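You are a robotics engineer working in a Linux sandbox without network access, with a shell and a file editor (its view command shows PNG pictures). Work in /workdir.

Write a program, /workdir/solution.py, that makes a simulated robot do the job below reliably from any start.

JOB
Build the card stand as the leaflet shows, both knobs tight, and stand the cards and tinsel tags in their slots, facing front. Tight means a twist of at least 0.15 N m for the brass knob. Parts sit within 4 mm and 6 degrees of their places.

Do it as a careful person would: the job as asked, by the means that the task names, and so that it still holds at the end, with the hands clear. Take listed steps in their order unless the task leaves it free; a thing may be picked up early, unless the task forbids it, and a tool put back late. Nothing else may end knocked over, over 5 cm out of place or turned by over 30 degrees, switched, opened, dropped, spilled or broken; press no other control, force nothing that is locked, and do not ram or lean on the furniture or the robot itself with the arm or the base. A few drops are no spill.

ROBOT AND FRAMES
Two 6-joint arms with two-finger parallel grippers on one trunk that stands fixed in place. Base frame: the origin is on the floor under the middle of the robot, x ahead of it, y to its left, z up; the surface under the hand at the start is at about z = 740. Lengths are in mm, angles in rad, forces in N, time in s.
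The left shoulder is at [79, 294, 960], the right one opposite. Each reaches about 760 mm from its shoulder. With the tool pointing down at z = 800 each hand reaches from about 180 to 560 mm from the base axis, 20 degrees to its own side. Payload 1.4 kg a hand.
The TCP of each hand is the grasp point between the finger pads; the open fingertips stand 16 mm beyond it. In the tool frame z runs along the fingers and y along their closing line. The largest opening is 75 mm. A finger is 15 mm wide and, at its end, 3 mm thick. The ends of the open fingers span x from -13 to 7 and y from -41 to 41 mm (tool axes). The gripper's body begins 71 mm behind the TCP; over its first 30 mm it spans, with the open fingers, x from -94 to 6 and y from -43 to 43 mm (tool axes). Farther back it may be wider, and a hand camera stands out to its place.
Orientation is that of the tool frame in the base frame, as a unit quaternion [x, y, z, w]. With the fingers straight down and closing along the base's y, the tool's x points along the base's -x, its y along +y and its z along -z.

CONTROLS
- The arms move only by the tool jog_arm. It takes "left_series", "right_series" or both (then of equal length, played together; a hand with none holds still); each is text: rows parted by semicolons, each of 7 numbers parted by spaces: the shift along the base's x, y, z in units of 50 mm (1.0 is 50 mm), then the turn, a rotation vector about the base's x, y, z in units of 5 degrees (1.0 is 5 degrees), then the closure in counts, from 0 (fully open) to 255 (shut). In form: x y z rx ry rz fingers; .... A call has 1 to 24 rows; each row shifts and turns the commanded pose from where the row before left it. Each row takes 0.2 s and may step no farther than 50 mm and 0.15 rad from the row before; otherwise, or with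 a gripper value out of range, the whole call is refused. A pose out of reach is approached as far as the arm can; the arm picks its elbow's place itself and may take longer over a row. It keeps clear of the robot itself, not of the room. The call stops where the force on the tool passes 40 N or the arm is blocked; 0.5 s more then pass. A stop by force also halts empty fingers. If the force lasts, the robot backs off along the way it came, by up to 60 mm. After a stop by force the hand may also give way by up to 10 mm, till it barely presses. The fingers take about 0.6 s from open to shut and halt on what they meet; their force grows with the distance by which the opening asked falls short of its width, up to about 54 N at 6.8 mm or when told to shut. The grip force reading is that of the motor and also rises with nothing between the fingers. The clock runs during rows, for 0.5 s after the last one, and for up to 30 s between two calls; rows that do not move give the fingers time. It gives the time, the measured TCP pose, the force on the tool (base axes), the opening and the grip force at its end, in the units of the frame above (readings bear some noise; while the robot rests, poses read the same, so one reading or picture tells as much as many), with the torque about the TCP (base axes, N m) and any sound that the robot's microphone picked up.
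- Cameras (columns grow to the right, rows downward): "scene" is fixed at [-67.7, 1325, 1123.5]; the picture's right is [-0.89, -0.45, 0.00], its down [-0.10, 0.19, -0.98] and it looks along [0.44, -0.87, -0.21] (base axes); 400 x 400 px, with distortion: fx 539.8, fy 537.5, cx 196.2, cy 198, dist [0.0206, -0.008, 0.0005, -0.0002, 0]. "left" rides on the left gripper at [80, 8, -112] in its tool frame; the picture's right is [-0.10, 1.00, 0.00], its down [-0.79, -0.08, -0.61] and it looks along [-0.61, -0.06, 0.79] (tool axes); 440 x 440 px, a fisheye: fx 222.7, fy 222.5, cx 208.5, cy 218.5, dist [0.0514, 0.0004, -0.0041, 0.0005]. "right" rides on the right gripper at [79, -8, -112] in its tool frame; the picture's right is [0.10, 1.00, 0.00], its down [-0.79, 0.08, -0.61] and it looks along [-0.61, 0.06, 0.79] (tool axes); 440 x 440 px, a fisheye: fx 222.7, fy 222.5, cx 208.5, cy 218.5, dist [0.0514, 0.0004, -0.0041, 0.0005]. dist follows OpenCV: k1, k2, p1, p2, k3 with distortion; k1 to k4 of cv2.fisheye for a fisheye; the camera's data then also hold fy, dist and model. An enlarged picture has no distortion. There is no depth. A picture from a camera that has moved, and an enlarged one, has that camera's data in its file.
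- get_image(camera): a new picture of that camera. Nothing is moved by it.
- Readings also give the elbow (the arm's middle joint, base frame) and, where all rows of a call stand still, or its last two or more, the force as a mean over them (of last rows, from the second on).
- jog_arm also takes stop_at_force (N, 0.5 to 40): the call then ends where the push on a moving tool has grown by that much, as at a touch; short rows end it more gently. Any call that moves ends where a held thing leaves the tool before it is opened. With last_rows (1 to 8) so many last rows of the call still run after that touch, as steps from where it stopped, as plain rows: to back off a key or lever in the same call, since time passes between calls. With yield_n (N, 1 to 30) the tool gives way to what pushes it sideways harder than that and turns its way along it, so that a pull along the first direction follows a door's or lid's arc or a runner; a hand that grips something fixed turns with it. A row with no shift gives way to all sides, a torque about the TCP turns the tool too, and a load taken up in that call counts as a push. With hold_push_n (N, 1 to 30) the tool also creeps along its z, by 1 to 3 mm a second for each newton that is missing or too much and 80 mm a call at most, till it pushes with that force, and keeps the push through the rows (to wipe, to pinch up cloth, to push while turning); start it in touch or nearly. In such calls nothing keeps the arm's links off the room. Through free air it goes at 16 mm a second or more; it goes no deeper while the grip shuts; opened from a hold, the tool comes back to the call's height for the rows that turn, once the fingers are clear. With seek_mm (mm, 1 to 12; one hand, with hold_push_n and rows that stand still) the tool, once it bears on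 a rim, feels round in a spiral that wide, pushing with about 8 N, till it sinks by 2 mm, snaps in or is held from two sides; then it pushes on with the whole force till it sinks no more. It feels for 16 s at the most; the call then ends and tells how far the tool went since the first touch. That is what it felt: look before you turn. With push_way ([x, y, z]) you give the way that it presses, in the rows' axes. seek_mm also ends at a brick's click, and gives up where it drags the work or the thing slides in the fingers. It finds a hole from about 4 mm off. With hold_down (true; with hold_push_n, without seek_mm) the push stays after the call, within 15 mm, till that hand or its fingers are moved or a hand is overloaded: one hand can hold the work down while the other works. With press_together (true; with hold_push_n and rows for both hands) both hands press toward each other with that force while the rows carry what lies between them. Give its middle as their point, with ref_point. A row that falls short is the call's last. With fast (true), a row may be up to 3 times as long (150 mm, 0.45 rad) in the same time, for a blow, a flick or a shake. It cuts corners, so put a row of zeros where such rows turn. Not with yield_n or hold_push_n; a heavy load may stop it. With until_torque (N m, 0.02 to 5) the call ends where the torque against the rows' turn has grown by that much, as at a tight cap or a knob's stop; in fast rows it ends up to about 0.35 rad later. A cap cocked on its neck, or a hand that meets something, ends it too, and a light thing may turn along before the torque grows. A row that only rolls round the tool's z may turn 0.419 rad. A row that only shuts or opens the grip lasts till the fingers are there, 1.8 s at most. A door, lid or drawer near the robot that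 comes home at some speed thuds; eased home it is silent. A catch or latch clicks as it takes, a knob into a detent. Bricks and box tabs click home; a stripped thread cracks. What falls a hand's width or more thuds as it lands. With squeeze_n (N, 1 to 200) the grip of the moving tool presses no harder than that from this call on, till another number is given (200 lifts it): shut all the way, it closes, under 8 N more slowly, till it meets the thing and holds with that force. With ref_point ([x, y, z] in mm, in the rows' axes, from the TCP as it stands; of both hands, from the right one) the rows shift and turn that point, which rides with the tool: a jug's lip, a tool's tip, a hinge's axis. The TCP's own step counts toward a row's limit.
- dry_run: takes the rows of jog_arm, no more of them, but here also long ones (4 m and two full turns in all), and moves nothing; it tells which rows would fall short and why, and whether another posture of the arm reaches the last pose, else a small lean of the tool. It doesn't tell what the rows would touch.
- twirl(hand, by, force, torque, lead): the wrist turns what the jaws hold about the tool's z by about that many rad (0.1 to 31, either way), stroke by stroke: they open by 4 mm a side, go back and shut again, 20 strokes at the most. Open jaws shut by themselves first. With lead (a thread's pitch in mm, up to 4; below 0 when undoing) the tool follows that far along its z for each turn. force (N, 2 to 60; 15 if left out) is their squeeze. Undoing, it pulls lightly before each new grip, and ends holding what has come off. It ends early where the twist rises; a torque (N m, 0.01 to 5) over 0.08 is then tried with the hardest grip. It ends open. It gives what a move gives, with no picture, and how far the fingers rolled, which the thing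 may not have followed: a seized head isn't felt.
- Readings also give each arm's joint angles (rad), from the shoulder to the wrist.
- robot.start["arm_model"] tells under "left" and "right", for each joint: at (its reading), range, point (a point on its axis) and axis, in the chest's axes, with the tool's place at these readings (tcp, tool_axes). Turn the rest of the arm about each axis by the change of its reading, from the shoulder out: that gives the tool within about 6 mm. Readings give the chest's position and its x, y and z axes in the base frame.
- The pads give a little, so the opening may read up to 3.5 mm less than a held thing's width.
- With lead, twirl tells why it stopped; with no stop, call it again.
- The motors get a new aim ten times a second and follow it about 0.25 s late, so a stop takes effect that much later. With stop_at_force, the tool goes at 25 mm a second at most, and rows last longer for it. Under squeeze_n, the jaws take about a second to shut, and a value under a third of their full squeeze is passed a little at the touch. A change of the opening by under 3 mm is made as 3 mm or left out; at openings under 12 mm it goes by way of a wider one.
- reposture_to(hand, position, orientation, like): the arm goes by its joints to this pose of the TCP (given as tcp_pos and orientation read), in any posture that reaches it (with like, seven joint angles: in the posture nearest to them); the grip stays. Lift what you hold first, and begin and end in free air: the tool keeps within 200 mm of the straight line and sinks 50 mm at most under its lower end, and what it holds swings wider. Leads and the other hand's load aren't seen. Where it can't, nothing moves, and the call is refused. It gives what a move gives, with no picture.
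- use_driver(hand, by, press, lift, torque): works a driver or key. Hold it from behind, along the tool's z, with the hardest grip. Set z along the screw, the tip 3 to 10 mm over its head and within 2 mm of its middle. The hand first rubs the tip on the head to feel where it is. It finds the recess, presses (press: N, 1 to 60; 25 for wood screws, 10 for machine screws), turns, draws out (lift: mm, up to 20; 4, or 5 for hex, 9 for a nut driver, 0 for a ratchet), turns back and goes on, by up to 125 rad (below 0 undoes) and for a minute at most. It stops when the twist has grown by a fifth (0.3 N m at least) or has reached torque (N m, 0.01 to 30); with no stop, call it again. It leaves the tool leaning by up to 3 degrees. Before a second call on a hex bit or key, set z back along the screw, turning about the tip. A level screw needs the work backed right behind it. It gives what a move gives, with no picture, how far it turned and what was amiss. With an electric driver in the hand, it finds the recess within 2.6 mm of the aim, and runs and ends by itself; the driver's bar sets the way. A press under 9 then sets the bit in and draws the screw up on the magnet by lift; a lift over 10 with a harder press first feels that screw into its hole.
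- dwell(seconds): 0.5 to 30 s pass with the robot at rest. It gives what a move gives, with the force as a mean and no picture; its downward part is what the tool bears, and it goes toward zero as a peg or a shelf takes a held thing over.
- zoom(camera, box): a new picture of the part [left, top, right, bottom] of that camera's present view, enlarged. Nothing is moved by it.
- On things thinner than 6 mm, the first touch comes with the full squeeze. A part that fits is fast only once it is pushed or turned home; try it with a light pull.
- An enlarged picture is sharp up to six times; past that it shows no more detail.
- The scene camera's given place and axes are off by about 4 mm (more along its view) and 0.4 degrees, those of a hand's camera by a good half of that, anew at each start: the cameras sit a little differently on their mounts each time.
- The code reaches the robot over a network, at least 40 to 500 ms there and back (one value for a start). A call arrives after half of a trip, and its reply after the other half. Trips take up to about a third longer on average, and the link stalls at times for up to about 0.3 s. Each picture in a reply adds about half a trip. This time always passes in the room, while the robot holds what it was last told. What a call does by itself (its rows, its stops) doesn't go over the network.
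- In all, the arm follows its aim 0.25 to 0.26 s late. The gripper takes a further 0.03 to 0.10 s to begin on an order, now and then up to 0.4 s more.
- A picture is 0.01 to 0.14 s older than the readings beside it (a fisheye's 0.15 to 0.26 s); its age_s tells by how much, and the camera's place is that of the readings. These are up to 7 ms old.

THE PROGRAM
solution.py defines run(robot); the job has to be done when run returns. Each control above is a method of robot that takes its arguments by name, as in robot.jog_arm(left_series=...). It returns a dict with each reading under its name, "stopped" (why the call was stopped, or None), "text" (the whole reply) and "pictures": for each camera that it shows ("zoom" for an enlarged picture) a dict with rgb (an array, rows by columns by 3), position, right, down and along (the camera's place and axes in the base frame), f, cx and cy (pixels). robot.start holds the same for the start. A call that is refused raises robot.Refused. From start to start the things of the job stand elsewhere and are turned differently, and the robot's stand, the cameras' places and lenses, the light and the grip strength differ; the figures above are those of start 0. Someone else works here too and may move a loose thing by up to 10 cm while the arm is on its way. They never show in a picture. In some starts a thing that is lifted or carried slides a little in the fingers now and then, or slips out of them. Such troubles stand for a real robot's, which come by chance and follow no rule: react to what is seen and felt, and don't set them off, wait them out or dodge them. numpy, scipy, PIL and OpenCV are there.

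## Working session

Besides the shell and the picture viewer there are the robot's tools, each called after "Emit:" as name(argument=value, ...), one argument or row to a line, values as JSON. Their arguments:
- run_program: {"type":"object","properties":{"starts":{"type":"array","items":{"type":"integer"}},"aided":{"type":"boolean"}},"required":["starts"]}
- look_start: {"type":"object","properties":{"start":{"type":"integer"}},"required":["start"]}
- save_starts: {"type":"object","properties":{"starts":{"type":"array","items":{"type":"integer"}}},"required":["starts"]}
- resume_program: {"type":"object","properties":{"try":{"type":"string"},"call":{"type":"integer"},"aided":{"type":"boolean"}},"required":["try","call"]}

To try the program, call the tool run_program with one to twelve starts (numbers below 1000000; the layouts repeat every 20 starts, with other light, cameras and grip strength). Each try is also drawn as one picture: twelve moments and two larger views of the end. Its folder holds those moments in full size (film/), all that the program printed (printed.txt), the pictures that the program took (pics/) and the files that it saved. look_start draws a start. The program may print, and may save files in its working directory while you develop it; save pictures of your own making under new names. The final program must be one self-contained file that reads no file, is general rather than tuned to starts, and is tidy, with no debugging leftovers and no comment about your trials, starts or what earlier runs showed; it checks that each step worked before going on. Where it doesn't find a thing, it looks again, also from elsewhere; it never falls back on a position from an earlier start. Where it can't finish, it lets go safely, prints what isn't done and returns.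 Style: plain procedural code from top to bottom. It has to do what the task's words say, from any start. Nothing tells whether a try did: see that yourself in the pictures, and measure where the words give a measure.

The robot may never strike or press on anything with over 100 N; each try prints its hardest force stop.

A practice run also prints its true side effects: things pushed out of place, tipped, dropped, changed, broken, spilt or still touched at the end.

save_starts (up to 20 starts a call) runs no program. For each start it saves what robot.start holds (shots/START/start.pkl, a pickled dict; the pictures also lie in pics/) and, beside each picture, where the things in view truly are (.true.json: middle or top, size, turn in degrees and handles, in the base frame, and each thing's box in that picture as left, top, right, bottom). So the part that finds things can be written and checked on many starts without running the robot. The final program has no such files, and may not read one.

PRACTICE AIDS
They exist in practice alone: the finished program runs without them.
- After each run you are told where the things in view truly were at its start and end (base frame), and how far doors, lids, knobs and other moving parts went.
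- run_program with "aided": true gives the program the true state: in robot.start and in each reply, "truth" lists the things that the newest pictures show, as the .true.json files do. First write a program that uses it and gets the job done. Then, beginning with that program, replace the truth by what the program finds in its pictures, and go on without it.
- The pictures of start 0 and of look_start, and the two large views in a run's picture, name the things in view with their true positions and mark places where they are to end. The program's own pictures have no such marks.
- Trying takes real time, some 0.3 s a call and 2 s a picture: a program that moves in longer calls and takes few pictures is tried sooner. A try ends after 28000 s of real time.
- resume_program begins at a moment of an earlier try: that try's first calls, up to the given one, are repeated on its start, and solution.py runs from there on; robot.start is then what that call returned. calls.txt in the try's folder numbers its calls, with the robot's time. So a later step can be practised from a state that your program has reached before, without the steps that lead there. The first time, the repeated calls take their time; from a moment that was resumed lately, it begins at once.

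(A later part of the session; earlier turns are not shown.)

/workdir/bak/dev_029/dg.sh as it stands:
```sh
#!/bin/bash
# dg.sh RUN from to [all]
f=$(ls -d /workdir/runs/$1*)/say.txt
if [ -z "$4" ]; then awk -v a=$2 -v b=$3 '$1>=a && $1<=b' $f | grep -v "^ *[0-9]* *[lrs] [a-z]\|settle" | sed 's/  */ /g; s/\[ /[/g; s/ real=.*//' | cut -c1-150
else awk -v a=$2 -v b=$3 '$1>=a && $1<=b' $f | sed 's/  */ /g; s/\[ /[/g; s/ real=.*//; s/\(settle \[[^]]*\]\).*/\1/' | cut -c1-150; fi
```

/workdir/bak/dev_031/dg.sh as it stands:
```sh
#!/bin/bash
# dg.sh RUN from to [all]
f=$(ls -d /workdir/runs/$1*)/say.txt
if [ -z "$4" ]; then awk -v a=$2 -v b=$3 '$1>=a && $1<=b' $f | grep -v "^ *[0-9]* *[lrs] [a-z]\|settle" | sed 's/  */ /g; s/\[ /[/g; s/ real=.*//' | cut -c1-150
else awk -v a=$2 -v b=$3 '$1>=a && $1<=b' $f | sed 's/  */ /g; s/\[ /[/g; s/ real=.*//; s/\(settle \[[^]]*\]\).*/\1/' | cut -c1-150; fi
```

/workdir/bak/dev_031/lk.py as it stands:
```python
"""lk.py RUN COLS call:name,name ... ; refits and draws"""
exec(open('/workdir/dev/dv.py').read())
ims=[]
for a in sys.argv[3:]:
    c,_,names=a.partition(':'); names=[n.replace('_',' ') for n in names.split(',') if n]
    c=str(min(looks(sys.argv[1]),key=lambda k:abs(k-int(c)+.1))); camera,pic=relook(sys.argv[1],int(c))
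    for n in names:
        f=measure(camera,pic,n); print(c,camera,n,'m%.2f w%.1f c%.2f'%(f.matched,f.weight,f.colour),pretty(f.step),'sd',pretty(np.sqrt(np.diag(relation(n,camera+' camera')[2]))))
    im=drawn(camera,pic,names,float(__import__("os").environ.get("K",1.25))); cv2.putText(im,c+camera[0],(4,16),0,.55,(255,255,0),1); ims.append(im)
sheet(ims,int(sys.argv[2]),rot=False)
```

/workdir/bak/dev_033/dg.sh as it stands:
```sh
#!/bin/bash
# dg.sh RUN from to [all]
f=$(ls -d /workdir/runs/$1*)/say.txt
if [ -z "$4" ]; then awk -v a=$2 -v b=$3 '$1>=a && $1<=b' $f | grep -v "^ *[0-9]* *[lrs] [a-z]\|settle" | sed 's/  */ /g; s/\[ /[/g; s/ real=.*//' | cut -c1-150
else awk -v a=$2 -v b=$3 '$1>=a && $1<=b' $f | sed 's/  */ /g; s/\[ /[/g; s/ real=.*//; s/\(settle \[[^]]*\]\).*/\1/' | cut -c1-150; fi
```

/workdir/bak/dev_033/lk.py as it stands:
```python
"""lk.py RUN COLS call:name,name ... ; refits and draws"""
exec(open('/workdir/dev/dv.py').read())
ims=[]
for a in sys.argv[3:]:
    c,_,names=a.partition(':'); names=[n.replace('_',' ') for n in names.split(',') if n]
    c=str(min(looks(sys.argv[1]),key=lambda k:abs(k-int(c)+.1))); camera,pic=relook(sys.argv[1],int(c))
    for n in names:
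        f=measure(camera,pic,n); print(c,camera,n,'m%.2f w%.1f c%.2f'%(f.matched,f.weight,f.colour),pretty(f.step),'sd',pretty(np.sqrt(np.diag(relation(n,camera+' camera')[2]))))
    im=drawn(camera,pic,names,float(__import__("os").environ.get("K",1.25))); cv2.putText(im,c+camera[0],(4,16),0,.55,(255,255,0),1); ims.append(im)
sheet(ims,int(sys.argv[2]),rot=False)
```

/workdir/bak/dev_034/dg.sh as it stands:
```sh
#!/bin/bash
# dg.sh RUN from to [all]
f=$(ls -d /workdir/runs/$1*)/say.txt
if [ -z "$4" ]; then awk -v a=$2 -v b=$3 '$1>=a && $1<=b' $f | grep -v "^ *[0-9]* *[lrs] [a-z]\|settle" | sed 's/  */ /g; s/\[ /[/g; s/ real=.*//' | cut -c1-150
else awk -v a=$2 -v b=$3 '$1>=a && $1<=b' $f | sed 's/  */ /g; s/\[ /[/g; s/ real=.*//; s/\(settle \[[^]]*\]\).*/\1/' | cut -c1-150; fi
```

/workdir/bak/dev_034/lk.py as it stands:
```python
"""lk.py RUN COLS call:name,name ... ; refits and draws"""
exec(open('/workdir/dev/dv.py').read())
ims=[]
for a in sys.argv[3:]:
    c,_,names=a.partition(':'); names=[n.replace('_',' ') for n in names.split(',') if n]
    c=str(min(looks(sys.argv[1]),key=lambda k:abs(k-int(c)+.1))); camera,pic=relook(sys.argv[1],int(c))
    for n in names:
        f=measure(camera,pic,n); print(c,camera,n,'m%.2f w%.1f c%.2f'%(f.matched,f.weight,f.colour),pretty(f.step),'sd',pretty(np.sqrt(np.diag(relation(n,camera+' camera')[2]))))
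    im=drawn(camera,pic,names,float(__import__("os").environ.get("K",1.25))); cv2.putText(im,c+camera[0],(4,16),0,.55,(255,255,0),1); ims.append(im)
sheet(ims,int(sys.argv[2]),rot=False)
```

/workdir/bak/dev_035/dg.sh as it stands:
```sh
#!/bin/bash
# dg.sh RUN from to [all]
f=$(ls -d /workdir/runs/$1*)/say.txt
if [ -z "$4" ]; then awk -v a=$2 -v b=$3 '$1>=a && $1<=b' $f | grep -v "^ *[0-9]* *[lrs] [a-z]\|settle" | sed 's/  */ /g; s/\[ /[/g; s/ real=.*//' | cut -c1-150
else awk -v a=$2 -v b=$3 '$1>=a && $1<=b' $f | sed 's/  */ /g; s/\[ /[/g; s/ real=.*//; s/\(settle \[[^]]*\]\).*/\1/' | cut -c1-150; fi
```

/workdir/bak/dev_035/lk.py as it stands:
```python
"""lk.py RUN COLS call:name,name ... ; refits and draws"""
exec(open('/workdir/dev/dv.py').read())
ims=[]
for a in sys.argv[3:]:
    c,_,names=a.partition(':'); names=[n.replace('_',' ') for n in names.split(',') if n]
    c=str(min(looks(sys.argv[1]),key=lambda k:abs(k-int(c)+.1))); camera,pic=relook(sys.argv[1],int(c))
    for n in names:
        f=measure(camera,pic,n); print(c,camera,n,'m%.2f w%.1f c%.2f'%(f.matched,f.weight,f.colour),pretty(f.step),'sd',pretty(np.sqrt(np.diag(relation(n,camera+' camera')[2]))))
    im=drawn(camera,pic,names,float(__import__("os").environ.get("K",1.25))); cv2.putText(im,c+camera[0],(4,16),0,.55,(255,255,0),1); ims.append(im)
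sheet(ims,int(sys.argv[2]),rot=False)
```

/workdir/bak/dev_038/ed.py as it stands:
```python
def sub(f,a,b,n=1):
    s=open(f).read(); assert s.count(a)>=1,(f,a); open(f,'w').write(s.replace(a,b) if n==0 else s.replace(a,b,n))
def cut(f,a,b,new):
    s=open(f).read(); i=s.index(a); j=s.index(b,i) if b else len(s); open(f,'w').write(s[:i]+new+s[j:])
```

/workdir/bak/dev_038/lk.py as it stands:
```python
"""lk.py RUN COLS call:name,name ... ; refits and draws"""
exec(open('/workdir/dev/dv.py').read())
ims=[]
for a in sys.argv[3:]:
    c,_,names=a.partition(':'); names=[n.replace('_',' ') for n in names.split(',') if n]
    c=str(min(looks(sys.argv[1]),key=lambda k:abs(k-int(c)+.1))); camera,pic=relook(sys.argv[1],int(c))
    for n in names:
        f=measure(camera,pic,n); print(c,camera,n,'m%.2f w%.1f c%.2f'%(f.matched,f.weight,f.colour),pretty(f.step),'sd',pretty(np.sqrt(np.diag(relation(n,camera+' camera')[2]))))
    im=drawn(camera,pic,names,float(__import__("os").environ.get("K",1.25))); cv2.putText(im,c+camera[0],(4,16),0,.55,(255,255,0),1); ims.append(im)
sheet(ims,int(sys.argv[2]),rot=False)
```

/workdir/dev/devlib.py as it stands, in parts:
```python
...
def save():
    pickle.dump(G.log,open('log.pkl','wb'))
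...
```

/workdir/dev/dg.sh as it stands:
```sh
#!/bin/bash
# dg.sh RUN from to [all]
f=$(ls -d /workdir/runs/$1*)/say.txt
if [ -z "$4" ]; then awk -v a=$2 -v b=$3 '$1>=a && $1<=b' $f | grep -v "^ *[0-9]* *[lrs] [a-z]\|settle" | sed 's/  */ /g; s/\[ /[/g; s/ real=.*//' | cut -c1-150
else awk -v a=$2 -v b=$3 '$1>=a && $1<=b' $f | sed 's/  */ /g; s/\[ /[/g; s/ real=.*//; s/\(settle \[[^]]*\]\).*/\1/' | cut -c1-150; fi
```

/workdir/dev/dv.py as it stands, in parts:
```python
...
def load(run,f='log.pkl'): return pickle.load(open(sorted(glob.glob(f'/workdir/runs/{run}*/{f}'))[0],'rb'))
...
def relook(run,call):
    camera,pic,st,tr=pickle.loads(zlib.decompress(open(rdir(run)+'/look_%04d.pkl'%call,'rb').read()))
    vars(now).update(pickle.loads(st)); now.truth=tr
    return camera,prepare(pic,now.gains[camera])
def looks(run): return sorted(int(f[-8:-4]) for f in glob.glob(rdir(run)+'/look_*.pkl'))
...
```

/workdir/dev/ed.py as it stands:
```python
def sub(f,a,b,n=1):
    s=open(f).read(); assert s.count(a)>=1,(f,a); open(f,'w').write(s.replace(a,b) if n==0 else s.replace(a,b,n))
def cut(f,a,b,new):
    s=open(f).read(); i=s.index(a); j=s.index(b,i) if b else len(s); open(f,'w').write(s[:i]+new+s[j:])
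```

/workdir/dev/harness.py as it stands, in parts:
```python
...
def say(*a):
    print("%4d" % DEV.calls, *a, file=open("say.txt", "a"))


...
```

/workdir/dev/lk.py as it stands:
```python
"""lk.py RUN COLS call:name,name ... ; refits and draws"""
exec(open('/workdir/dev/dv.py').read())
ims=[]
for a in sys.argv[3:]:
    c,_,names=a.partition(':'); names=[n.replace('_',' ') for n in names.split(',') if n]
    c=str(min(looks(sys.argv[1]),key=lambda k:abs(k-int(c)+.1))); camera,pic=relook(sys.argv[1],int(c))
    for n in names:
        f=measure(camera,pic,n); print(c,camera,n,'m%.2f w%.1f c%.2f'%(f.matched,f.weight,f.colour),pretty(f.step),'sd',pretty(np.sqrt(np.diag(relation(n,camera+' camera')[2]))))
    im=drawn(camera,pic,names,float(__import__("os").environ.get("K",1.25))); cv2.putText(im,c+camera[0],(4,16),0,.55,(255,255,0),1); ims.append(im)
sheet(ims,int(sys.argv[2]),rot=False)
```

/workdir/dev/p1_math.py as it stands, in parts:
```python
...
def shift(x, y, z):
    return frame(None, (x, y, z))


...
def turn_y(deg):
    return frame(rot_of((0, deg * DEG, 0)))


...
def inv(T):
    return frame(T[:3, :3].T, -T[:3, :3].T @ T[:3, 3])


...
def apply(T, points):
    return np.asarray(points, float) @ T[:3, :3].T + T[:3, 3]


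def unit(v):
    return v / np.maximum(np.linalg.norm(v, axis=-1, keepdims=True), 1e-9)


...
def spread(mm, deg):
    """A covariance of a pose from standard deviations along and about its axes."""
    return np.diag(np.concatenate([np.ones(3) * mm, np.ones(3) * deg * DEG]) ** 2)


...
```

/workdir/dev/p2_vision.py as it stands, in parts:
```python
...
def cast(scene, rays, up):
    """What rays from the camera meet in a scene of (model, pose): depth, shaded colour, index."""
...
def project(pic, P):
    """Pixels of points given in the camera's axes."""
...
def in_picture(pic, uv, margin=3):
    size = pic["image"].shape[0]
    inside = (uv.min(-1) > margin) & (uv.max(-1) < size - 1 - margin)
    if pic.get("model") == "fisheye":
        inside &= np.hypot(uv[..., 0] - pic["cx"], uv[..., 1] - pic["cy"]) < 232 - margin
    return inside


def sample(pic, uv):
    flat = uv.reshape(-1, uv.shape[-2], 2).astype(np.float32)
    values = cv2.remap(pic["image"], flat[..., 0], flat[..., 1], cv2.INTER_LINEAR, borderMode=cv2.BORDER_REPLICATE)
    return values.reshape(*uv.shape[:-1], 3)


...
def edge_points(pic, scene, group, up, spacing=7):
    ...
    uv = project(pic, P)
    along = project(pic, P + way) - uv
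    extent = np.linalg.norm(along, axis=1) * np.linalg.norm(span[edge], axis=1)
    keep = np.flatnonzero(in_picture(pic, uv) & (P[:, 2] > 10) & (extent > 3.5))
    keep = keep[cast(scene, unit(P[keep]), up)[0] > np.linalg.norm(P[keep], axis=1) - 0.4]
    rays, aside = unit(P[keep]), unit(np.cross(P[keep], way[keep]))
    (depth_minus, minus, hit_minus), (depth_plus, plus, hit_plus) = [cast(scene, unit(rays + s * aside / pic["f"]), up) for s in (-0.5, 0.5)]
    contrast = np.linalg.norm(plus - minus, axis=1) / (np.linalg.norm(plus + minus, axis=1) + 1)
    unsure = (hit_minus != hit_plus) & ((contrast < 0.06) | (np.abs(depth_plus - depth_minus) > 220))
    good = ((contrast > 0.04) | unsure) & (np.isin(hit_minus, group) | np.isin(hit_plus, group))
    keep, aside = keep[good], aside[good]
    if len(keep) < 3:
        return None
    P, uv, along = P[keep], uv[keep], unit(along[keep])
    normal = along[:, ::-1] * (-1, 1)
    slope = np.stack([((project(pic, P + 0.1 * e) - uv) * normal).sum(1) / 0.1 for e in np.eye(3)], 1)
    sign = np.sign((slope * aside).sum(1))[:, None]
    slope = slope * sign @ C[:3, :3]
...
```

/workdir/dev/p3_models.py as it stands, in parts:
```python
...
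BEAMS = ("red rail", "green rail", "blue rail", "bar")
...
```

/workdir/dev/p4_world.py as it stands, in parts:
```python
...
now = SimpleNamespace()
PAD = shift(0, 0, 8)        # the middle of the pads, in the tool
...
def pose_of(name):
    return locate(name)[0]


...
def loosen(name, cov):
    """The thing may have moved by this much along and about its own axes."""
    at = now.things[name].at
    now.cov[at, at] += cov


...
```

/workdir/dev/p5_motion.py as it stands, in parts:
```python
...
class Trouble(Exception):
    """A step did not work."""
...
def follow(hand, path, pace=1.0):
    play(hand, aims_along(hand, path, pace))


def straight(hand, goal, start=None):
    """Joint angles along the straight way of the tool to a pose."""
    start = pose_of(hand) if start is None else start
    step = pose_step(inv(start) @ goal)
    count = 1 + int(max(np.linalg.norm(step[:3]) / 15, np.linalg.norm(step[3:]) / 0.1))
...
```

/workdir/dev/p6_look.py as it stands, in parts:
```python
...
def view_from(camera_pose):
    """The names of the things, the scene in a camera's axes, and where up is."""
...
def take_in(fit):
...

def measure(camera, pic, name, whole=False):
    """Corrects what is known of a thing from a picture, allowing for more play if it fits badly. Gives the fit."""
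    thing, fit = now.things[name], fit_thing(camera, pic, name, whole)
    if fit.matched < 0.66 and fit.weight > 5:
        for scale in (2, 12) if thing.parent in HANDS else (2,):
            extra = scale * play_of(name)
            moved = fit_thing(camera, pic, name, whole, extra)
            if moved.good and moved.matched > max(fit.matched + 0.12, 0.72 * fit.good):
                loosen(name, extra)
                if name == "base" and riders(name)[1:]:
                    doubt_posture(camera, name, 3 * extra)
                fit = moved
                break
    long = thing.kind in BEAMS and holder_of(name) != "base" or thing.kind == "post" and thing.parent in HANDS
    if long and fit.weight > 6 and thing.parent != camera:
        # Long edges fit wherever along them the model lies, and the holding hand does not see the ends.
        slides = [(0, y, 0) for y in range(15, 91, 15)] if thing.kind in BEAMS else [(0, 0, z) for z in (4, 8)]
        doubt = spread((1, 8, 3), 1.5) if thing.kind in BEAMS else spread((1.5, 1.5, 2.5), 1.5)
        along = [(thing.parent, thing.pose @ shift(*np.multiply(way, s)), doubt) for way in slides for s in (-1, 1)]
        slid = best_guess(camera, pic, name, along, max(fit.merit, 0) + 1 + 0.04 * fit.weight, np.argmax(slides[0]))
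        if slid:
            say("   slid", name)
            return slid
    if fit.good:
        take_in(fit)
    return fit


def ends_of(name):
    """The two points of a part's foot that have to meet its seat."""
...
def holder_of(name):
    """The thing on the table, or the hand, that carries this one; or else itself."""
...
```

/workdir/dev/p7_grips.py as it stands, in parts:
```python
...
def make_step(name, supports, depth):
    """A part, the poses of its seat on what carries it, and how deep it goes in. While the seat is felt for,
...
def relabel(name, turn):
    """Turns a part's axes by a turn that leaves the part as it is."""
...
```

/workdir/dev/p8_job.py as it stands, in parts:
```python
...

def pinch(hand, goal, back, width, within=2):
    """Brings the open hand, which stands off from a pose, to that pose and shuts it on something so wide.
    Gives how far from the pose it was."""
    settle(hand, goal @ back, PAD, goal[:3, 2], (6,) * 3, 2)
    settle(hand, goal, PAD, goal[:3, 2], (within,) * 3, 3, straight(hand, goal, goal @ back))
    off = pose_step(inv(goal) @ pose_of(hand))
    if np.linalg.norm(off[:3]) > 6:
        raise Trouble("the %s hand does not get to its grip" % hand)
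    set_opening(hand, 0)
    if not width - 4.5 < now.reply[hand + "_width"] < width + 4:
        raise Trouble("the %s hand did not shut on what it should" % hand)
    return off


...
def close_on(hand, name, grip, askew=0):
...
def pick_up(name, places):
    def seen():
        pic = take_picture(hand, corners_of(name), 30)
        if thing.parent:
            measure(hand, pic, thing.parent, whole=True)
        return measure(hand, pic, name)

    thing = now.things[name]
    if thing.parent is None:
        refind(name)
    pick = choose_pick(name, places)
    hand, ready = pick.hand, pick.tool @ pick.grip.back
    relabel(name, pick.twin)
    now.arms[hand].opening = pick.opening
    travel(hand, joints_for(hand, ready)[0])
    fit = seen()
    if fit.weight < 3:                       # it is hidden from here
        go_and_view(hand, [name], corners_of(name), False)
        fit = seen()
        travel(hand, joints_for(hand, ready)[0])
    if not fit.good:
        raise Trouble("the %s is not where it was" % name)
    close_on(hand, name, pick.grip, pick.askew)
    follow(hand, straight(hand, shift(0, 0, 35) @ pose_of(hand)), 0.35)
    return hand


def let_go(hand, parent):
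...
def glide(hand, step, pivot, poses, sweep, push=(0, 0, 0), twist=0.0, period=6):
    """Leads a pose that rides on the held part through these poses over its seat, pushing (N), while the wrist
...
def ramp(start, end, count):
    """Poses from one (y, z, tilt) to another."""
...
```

```bash
cd /workdir/dev; python3 - <<'EOF'
from ed import *
sub('p2_vision.py','''    unsure = (hit_minus != hit_plus) & ((contrast < 0.06) | (np.abs(depth_plus - depth_minus) > 220))
''','''    pale = np.all([side.min(1) > 0.81 * side.max(1) for side in (plus, minus)], axis=0)      # a shadow can turn their contrast round
    unsure = (hit_minus != hit_plus) & ((contrast < 0.06 + 0.2 * pale) | (np.abs(depth_plus - depth_minus) > 220))
''')
sub('p6_look.py','''    if fit.matched < 0.66 and fit.weight > 5:
''','''    if fit.matched < 0.66 and fit.weight > 5 and thing.parent != camera:      # a hand sees what it holds edge-on
''')
sub('p6_look.py','''    if fit.good:
        take_in(fit)
    return fit
''','''    if fit.good:
        take_in(fit)
        if thing.kind in BEAMS and holder_of(name) != "base":
            check_slots(camera, pic, name)
    return fit
''')
sub('p6_look.py','''def measure(camera''','''def check_slots(camera, pic, name):
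    """A beam's edges fit whichever way up it is, so this looks for the face whose middle line is dark."""
    names, scene, up = view_from(pose_of(camera + " camera"))
    (model, C), turns, darkness = scene[names.index(name)], (0, 180, 90, -90), []
    middle = shift(0, 0, model["high"][2] / 2)
    for turn in turns:
        face = C @ middle @ turn_y(turn) @ (shift(0, 0, 11) if turn % 180 else middle)
        points = apply(face, [(x, s * y, 0) for y in (12, 21, 30, 50, 60, 70) for s in (-1, 1) for x in (-7, 7, -2, -1, 0, 1, 2)])
        uv = project(pic, points)
        shown = in_picture(pic, uv) & (cast(scene, unit(points), up)[0] > np.linalg.norm(points, axis=1) - 1)
        across = unit(project(pic, points[::7] + face[:3, 1]) - uv[::7])[:, ::-1] * (-1, 1)
        wide = np.abs(((uv[1::7] - uv[::7]) * across).sum(1)) > 5
        levels = sample(pic, uv.reshape(12, 7, 2)).sum(2)[shown.reshape(12, 7).all(1) & wide] + 1
        darkness.append(1 - np.median(levels[:, 2:].min(1) / levels[:, :2].min(1)) if len(levels) > 3 else 0.12)
    if max(darkness) > darkness[0] + 0.1:
        relabel(name, middle @ turn_y(turns[np.argmax(darkness)]) @ inv(middle))
        loosen(name, spread(2, 2))
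        raise Trouble("the slots of the %s face another way" % name)


def measure(camera''')
sub('p8_job.py','''    if not width - 4.5 < now.reply[hand + "_width"] < width + 4:
        raise Trouble("the %s hand did not shut on what it should" % hand)
    return off
''','''    if not holds(hand, width):
        raise Trouble("the %s hand did not shut on what it should" % hand)
    return off
''')
sub('p8_job.py','''def pinch(hand''','''def holds(hand, width):
    return max(width - 4.5, 0.7) < now.reply[hand + "_width"] < width + 4


def pinch(hand''')
sub('p8_job.py','''    close_on(hand, name, pick.grip, pick.askew)
    follow(hand, straight(hand, shift(0, 0, 35) @ pose_of(hand)), 0.35)
    return hand
''','''    parent = thing.parent
    close_on(hand, name, pick.grip, pick.askew)
    start = shift(*(pose_of(hand) @ PAD)[:3, 3])
    lift, pivot = make_step(name, [(None, start)], 0), inv(pose_of(name)) @ start
    glide(hand, lift, pivot, ramp((0, 0, 0), (0, 35, 0), 12), (2.5, 2.5), period=4)
    if now.reply[hand + "_contact_force"][2] < -6.5 or parent == "rack" and (pose_of(name) @ pivot - start)[2, 3] < 17:
        glide(hand, lift, pivot, ramp((0, 30, 0), (0, 0, 0), 12), (2.5, 2.5), period=4)
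        let_go(hand, parent)
        raise Trouble("the %s does not come free" % name)
    return hand
''')
EOF
./dg.sh 038_start104 60 100 | cut -c1-130 | head -30; ./dg.sh 038_start106 290 420 | cut -c1-130 | grep -A40 "do_step knob" | head -40; ls ../runs/038_start104/film; grep -i "side\|drop" ../runs/038_start104/printed.txt | tail -5 | cut -c1-200
```

```text
 61 glide [0.9 59.2 5.3 | -4.1 -0.2 0.1] [13.8 5.3] [0.9, -0.3, 0.3]
 62 glide [1.2 60.1 6.0 | -0.2 -0.4 0.2] [6.5 6. ] [0.3, -0.6, 0.5]
 63 glide [1.2 -0.9 0.3 | 0.3 -0.2 0.2] [-0. 0.5] [-3.8, 0.9, 3.0]
 65 seated? side 0 [0.7 -0.3 0.3 | 0.2 -0.1 0.0] [0.1 0.6]
 69 seated? side 0 [1.1 -0.1 0.1 | 0.0 -0.2 -0.0] [0.1 0.2]
 69 == do_step side 1 t=142
 72 close_on right side 1 pad [0. -8. 56.] z [0. -0.3 -1. ]
 76 == insert right side 1 t=160
 77 STOPPED stopped in row 5 (right hand): the held thing left the tool; the commanded pose is now the measured one
 77 TROUBLE side 1 stopped in row 5 (right hand): the held thing left the tool; the commanded pose is now the measured one
 77 refind base
 79 refind side 1
 80 == do_step side 1 t=165
 80 refind side 1
 81 TROUBLE side 1 no grip on the side 1
 81 refind base
 82 refind side 1
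 83 == do_step side 1 t=165
 83 refind side 1
 84 TROUBLE side 1 no grip on the side 1
 84 refind base
 85 refind side 1
 86 == do_step side 1 t=165
 86 refind side 1
 87 TROUBLE side 1 no grip on the side 1
 87 refind base
 88 refind side 1
 89 == do_step side 1 t=165
 89 refind side 1
 90 TROUBLE side 1 no grip on the side 1
 337 == do_step knob 0 t=721
 340 close_on left knob 0 pad [0. 0. 14.5] z [0. 0.5 -0.9]
 345 STOPPED stopped in row 6 (left hand): the held thing left the tool; the commanded pose is now the measured one
 345 TROUBLE knob 0 stopped in row 6 (left hand): the held thing left the tool; the commanded pose is now the measured one
 345 refind base
 347 refind knob 0
 353 == do_step knob 0 t=758
 353 refind knob 0
 356 close_on right knob 0 pad [0. 0. 14.5] z [0. 1. 0.]
 367 refind knob 0
 373 close_on left knob 0 pad [0. 0. 14.5] z [0. -1. -0.3]
 384 refind knob 0
 388 TROUBLE knob 0 the knob 0 is not where it was
 388 refind base
 390 refind knob 0
 393 == do_step knob 0 t=846
 393 refind knob 0
 396 TROUBLE knob 0 the knob 0 is not where it was
 396 refind base
 398 refind knob 0
 400 == do_step knob 0 t=861
 400 refind knob 0
 401 TROUBLE knob 0 no grip on the knob 0
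 401 refind base
 403 refind knob 0
 405 == do_step knob 0 t=871
 405 refind knob 0
 406 TROUBLE knob 0 no grip on the knob 0
 406 refind base
 409 refind knob 0
 412 == do_step knob 0 t=887
 412 refind knob 0
 413 TROUBLE knob 0 no grip on the knob 0
 413 refind base
 415 refind knob 0
 417 == do_step knob 0 t=899
 417 refind knob 0
 418 TROUBLE knob 0 no grip on the knob 0
 418 refind base
 420 refind knob 0
00_0s.png
01_12s.png
02_31s.png
03_47s.png
04_60s.png
05_77s.png
06_91s.png
07_115s.png
08_129s.png
09_148s.png
10_174s.png
11_192s.png
side 1: no grip on the side 1
side 1: no grip on the side 1
side 1: no grip on the side 1
side 1: no grip on the side 1
Not done: side 1, red rail, green rail, blue rail, post 0, post 1, bar, knob 0, knob 1, winter card, navy card, yellow card, tag 0, tag 3, tag 5, tag 1, tag 2, tag 4, tag 6
```

```bash
cd /workdir/dev; K=0.75 python3 lk.py 038_start104 4 79:side_1 80:side_1 106: 0:  >/dev/null; cp ../pics/a.png ../pics/b.png;  K=0.75 python3 lk.py 038_start106 4 349:knob_0 353:knob_0 356:knob_0 369:knob_0 373:knob_0 386:knob_0 396:knob_0 401:knob_0 | cut -c1-90; python3 -c "
from PIL import Image
a,b=Image.open('../pics/b.png'),Image.open('../pics/a.png'); c=Image.new('RGB',(a.width,a.height+b.height)); c.paste(a,(0,0)); c.paste(b,(0,a.height)); c.save('../pics/a.png')"; python3 - <<'EOF'
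exec(open('/workdir/dev/dv.py').read())
for c in (353,356,369,373,386,396,401):
    c=min(looks('038_start106'),key=lambda k:abs(k-c)); relook('038_start106',c); T=pose_of('knob 0'); print(c,T[:3,3],T[:3,2],now.things['knob 0'].parent)
relook('038_start104',80); print(pose_of('side 1'), pose_of('rack'))
EOF
```

```text
348 left knob 0 m0.00 w0.0 c0.00 [  0.0   0.0   0.0 |  0.0   0.0   0.0] sd [ 30.4  30.5  3
353 right knob 0 m0.00 w0.0 c0.00 [  0.0   0.0   0.0 |  0.0   0.0   0.0] sd [ 30.9  31.0  
356 right knob 0 m0.85 w19.4 c0.66 [ -0.5   2.1   2.0 | -1.3  -3.2  -1.5] sd [  0.3   0.7 
369 left knob 0 m0.00 w20.0 c0.02 [  0.0   0.0   0.0 |  0.0   0.0   0.0] sd [  6.5   6.6  
373 left knob 0 m0.97 w20.9 c0.64 [ -3.3   3.3   0.6 | -2.5   1.7   3.2] sd [  0.2   0.6  
386 left knob 0 m0.07 w22.0 c0.02 [ -3.2  -0.6  -3.0 | -0.3  -0.2   0.1] sd [  6.5   6.5  
396 left knob 0 m0.34 w19.2 c0.28 [  1.3  -1.8  -0.9 |  1.3  -1.8  -2.0] sd [  1.6   1.7  
401 left knob 0 m0.90 w16.9 c0.39 [ -0.0   0.1  -0.1 |  0.6   0.1  -0.9] sd [  1.2   0.3  
353 [414.12   5.28 740.  ] [0. 0. 1.] None
356 [ 339.07 -129.27  755.84] [ 0.4   0.92 -0.02] None
369 [442.33 334.27 841.46] [ 0.01 -0.02  1.  ] None
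373 [514.85 387.5  758.19] [-0.83 -0.56  0.02] None
386 [565.28 464.63 797.04] [-0.99  0.12 -0.05] None
396 [626.17 543.29 743.9 ] [-0.07 -0.06  1.  ] None
401 [618.02 543.47 751.77] [1.   0.   0.03] None
[[   0.      0.      1.    374.09]
 [   0.      1.      0.   -309.7 ]
 [  -1.      0.      0.    744.5 ]
 [   0.      0.      0.      1.  ]] [[   1.     -0.02    0.    352.51]
 [   0.02    1.      0.   -342.16]
 [  -0.     -0.      1.    739.98]
 [   0.      0.      0.      1.  ]]
```

View /workdir/pics/a.png

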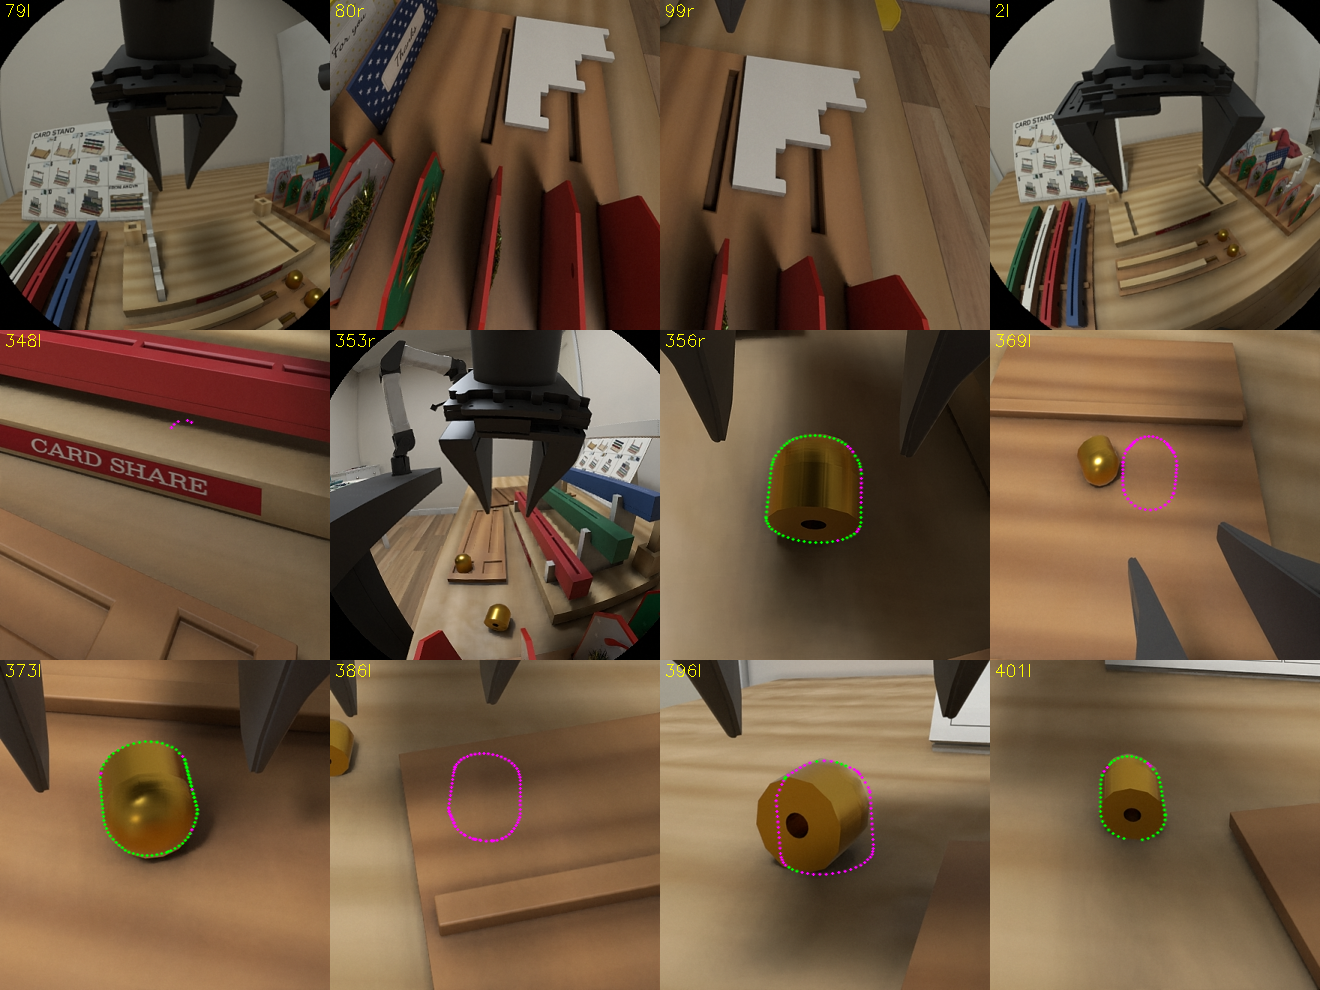

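```bash
cd /workdir/dev; python3 - <<'EOF'
import pickle,glob,re,numpy as np
for d in sorted(glob.glob('/workdir/runs/03[458]_*')):
    log={c:(n,k,r) for c,n,k,r in pickle.load(open(d+'/log.pkl','rb'))}
    last=None
    for l in open(d+'/say.txt'):
        m=re.match(r' *(\d+)   close_on (\w+) (.*) pad',l)
        if m: last=m
        if 'STOPPED' in l and 'left the tool' in l:
            c=int(l.split()[0]); h='left' if '(left' in l else 'right'; c0=int(last[1])
            k=next(k for k in range(c0+1,c+1) if log[k][0]=='jog_arm' and log[k][2][h+'_grip_force']>20)
            print(d[-9:],last[3],c0,c,l.split('row')[1][:3],np.round(np.subtract(log[c][2][h+'_tcp_pos'],log[k][2][h+'_tcp_pos'])),'dt %.1f'%(log[c][2]['time_s']-log[k][2]['time_s']),'rows',log[c][1][h+'_series'].count(';')+1)
EOF
./dg.sh 038_start99 120 175 | cut -c1-120 | grep -v glide | head -40
```

```text
4_start80 knob 0 315 349  11 [193. 266. 241.] dt 59.6 rows 13
4_start82 navy card 745 786  3  [ 112. -328. -212.] dt 72.8 rows 5
4_start82 navy card 745 797  14 [ 113. -328. -216.] dt 97.0 rows 16
4_start82 navy card 745 808  14 [ 115. -331. -212.] dt 122.1 rows 16
4_start82 navy card 745 819  15 [ 116. -329. -212.] dt 146.8 rows 17
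4_start82 navy card 745 830  15 [ 117. -330. -211.] dt 167.4 rows 17
4_start82 navy card 745 841  15 [ 114. -329. -214.] dt 192.6 rows 17
4_start82 navy card 745 852  15 [ 116. -332. -212.] dt 217.5 rows 17
4_start82 navy card 745 863  15 [ 116. -330. -213.] dt 237.1 rows 17
4_start84 yellow card 1236 1305  13 [ -99. -213. -172.] dt 148.8 rows 17
4_start84 yellow card 1236 1333  13 [-103. -214. -170.] dt 220.9 rows 18
4_start86 tag 2 1159 1189  17 [135.   0.  22.] dt 4.9 rows 17
4_start86 tag 2 1159 1211  14 [138.   0.  23.] dt 57.3 rows 14
4_start86 tag 2 1159 1222  14 [58.  8. 13.] dt 86.2 rows 14
4_start86 tag 2 1159 1233  14 [135.  -0.  20.] dt 115.9 rows 14
4_start86 tag 2 1159 1244  14 [136.  -1.  20.] dt 143.7 rows 14
4_start86 tag 2 1159 1266  14 [137.  -0.  21.] dt 196.1 rows 14
5_start91 tag 6 1037 1084  3  [-29. -68. -47.] dt 92.9 rows 3
_start103 tag 6 1166 1215  3  [-16. -77. -63.] dt 112.5 rows 3
_start104 side 1 72 77  5  [ -0.  30. 126.] dt 4.3 rows 19
_start105 red rail 85 91  6  [  11. -121.  131.] dt 8.0 rows 18
_start105 green rail 125 130  5  [-5. -4. 29.] dt 1.7 rows 5
_start106 knob 0 340 345  6  [ 70.  40. 209.] dt 4.2 rows 17
8_start95 tag 0 786 801  8  [ 72. 528. 163.] dt 26.5 rows 10
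8_start99 blue rail 131 136  4  [ 10. -63. 151.] dt 3.3 rows 17
 123 seated? green rail [-0.1 0.2 -0.3 | -0.0 0.0 -0.1] [-0.2 -0.3]
 127 seated? green rail [-0.4 0.7 -0.4 | -0.0 0.6 -0.0] [-0.4 -0.5]
 127 == do_step blue rail t=254
 127 refind blue rail
 131 close_on left blue rail pad [0. 0. 14.1] z [0. -0.3 -1. ]
 135 == insert left blue rail t=271
 136 STOPPED stopped in row 4 (left hand): the held thing left the tool; the commanded pose is now the measured one
 136 TROUBLE blue rail stopped in row 4 (left hand): the held thing left the tool; the commanded pose is now the measure
 136 refind base
 138 refind blue rail
 140 == do_step blue rail t=280
 140 refind blue rail
 143 close_on left blue rail pad [0. -90. 13.] z [1. 0. 0.]
 149 TROUBLE blue rail the left hand does not get to its grip
 149 refind base
 150 refind blue rail
 152 == do_step blue rail t=302
 152 refind blue rail
 155 close_on left blue rail pad [0. 90. 13.] z [-1. -0. -0.]
 161 TROUBLE blue rail the left hand does not get to its grip
 161 refind base
 162 refind blue rail
 164 == do_step blue rail t=323
 164 refind blue rail
 167 close_on left blue rail pad [0. -90. 13.] z [1. 0. 0.]
 173 TROUBLE blue rail the left hand does not get to its grip
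 173 refind base
 174 refind blue rail
```

```bash
cd /workdir/dev; ./dg.sh 038_start99 140 200 all | cut -c1-100 | grep "blue\|settle" | head -42; K=0.75 python3 lk.py 038_start99 4 141:blue_rail 143:blue_rail 155:blue_rail 177:blue_rail | cut -c1-90
```

```text
 140 == do_step blue rail t=280
 140 refind blue rail
 141 l blue rail m0.70 w25.0 c0.53 [-0.1 -0.3 0.3 | -0.0 0.2 -0.0] 
 143 l blue rail m0.95 w17.3 c0.59 [0.0 -0.9 1.3 | -0.0 -0.5 0.0] 
 143 close_on left blue rail pad [0. -90. 13.] z [1. 0. 0.]
 144 settle [1.2 0.1 0.3 | -0.2 0.2 0.1]
 145 settle [8.8 2.2 4.8 | -0.1 1.6 0.1]
 146 settle [7.2 1.7 4.4 | -0.3 1.3 -0.0]
 149 TROUBLE blue rail the left hand does not get to its grip
 150 refind blue rail
 152 == do_step blue rail t=302
 152 refind blue rail
 155 l blue rail m0.96 w15.7 c0.62 [0.3 0.5 -0.4 | 0.1 1.6 -0.1] 
 155 close_on left blue rail pad [0. 90. 13.] z [-1. -0. -0.]
 156 settle [-1.9 -0.2 -0.4 | 0.1 -0.2 0.1]
 157 settle [1.0 0.3 12.8 | 0.3 -0.3 0.3]
 158 settle [0.9 0.2 12.0 | 0.3 -0.1 0.2]
 161 TROUBLE blue rail the left hand does not get to its grip
 162 refind blue rail
 164 == do_step blue rail t=323
 164 refind blue rail
 167 l blue rail m0.97 w17.3 c0.60 [-1.1 -0.7 -0.5 | 0.1 -0.4 -0.1] 
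 167 close_on left blue rail pad [0. -90. 13.] z [1. 0. 0.]
 168 settle [1.1 0.6 1.4 | -0.2 0.3 -0.1]
 169 settle [9.3 2.6 5.2 | -0.3 1.7 0.1]
 170 settle [8.8 2.1 4.9 | -0.4 1.5 -0.3]
 173 TROUBLE blue rail the left hand does not get to its grip
 174 refind blue rail
 176 == do_step blue rail t=345
 176 refind blue rail
 179 l blue rail m1.00 w15.6 c0.60 [0.2 -1.3 2.0 | 0.5 0.4 -0.3] 
 179 close_on left blue rail pad [0. 120. 13.] z [-1. -0. -0.]
 180 settle [0.6 0.1 -0.1 | 0.2 -0.1 0.0]
 181 settle [7.2 1.9 2.8 | -0.2 1.3 -0.1]
 182 settle [5.4 1.2 2.7 | -0.2 1.0 0.0]
 183 settle [5.3 0.9 2.5 | -0.0 0.9 0.0]
 189 l blue rail m0.99 w15.0 c0.62 [-0.6 -1.3 1.7 | -1.0 0.0 0.3] 
 190 r blue rail m0.99 w52.5 c0.71 [1.7 1.6 0.9 | 0.2 0.7 0.4] 
 190 close_on right blue rail pad [0. 0. 14.1] z [-0. -0.3 -1. ]
 191 settle [-3.4 1.0 -0.3 | -0.2 -1.0 0.1]
 192 settle [5.3 -1.2 2.5 | 0.2 0.9 0.3]
 193 settle [-0.9 -0.6 1.2 | -0.1 -0.1 -0.0]Traceback (most recent call last):
  File "/workdir/dev/lk.py", line 8, in <module>
    f=measure(camera,pic,n); print(c,camera,n,'m%.2f w%.1f c%.2f'%(f.matched,f.weight,f.colour),pretty(f.step),'sd',pretty(np.sqrt(np.diag(relation(n,camera+' camera')[2]))))
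  File "/workdir/dev/p6_look.py", line 141, in measure
    check_slots(camera, pic, name)
    ~~~~~~~~~~~^^^^^^^^^^^^^^^^^^^
  File "/workdir/dev/p6_look.py", line 112, in check_slots
    raise Trouble("the slots of the %s face another way" % name)
Trouble: the slots of the blue rail face another way
```

View /workdir/pics/a.png

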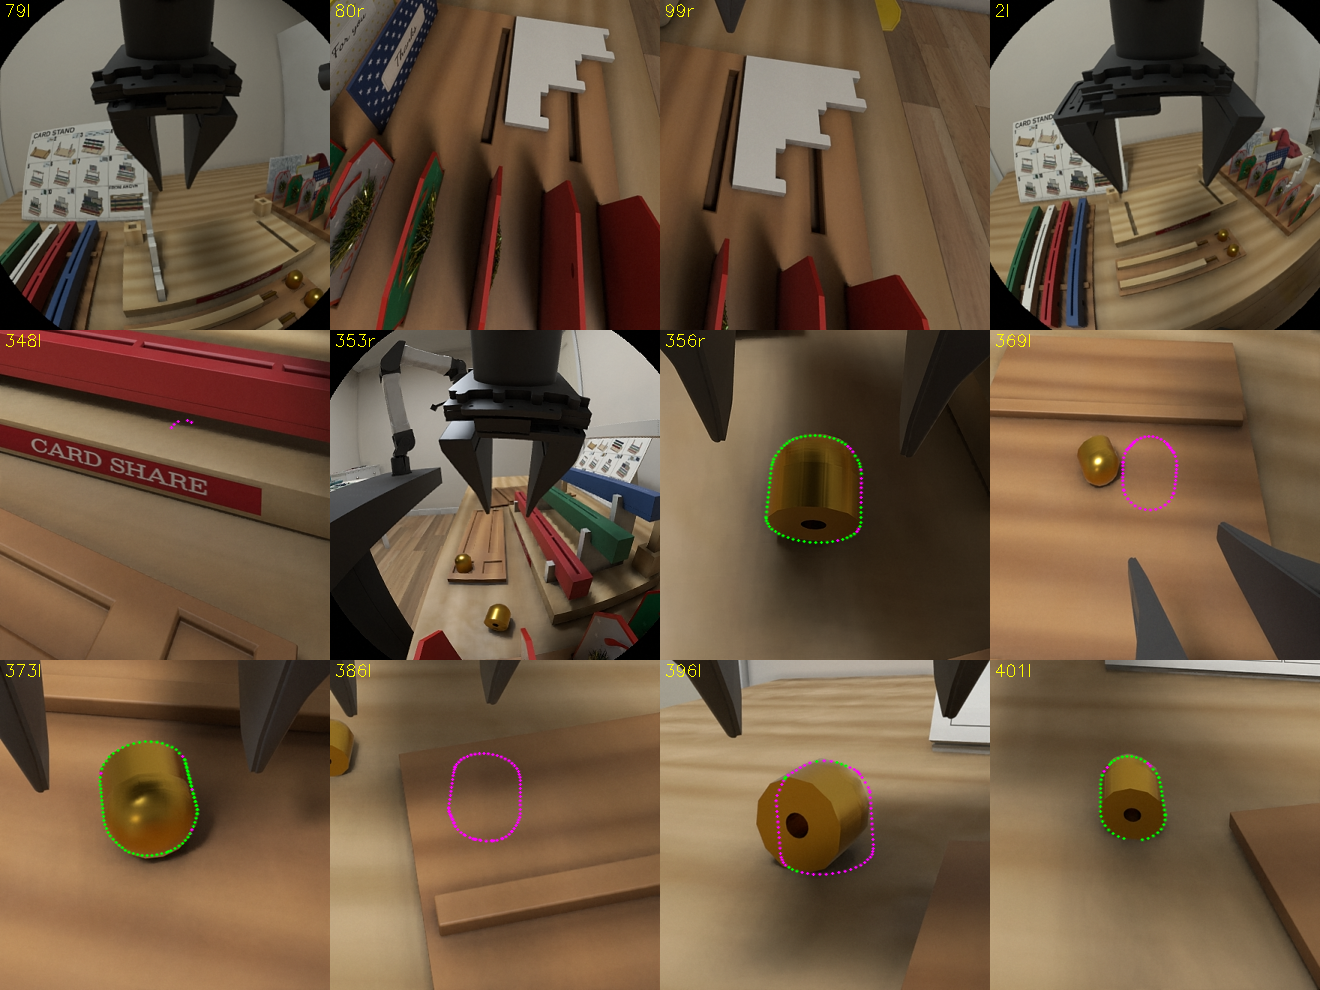

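```bash
cd /workdir/dev; sed -i "s/^ims=\[\]$/ims=[]; check_slots=lambda *a:None/" lk.py; K=0.75 python3 lk.py 038_start99 4 141:blue_rail 143:blue_rail 155:blue_rail 190:blue_rail | cut -c1-90
```

```text
141 left blue rail m0.70 w25.0 c0.53 [ -0.1  -0.3   0.3 |  0.0   0.1  -0.0] sd [  0.9   0.
143 left blue rail m0.95 w17.3 c0.59 [  0.0  -0.9   1.3 | -0.0  -0.5   0.0] sd [  1.1   0.
155 left blue rail m0.96 w15.7 c0.62 [  0.3   0.5  -0.4 |  0.1   1.6  -0.1] sd [  1.5   0.
190 right blue rail m0.99 w52.5 c0.71 [  1.7   1.6   0.9 |  0.2   0.7   0.4] sd [  0.3   1
```

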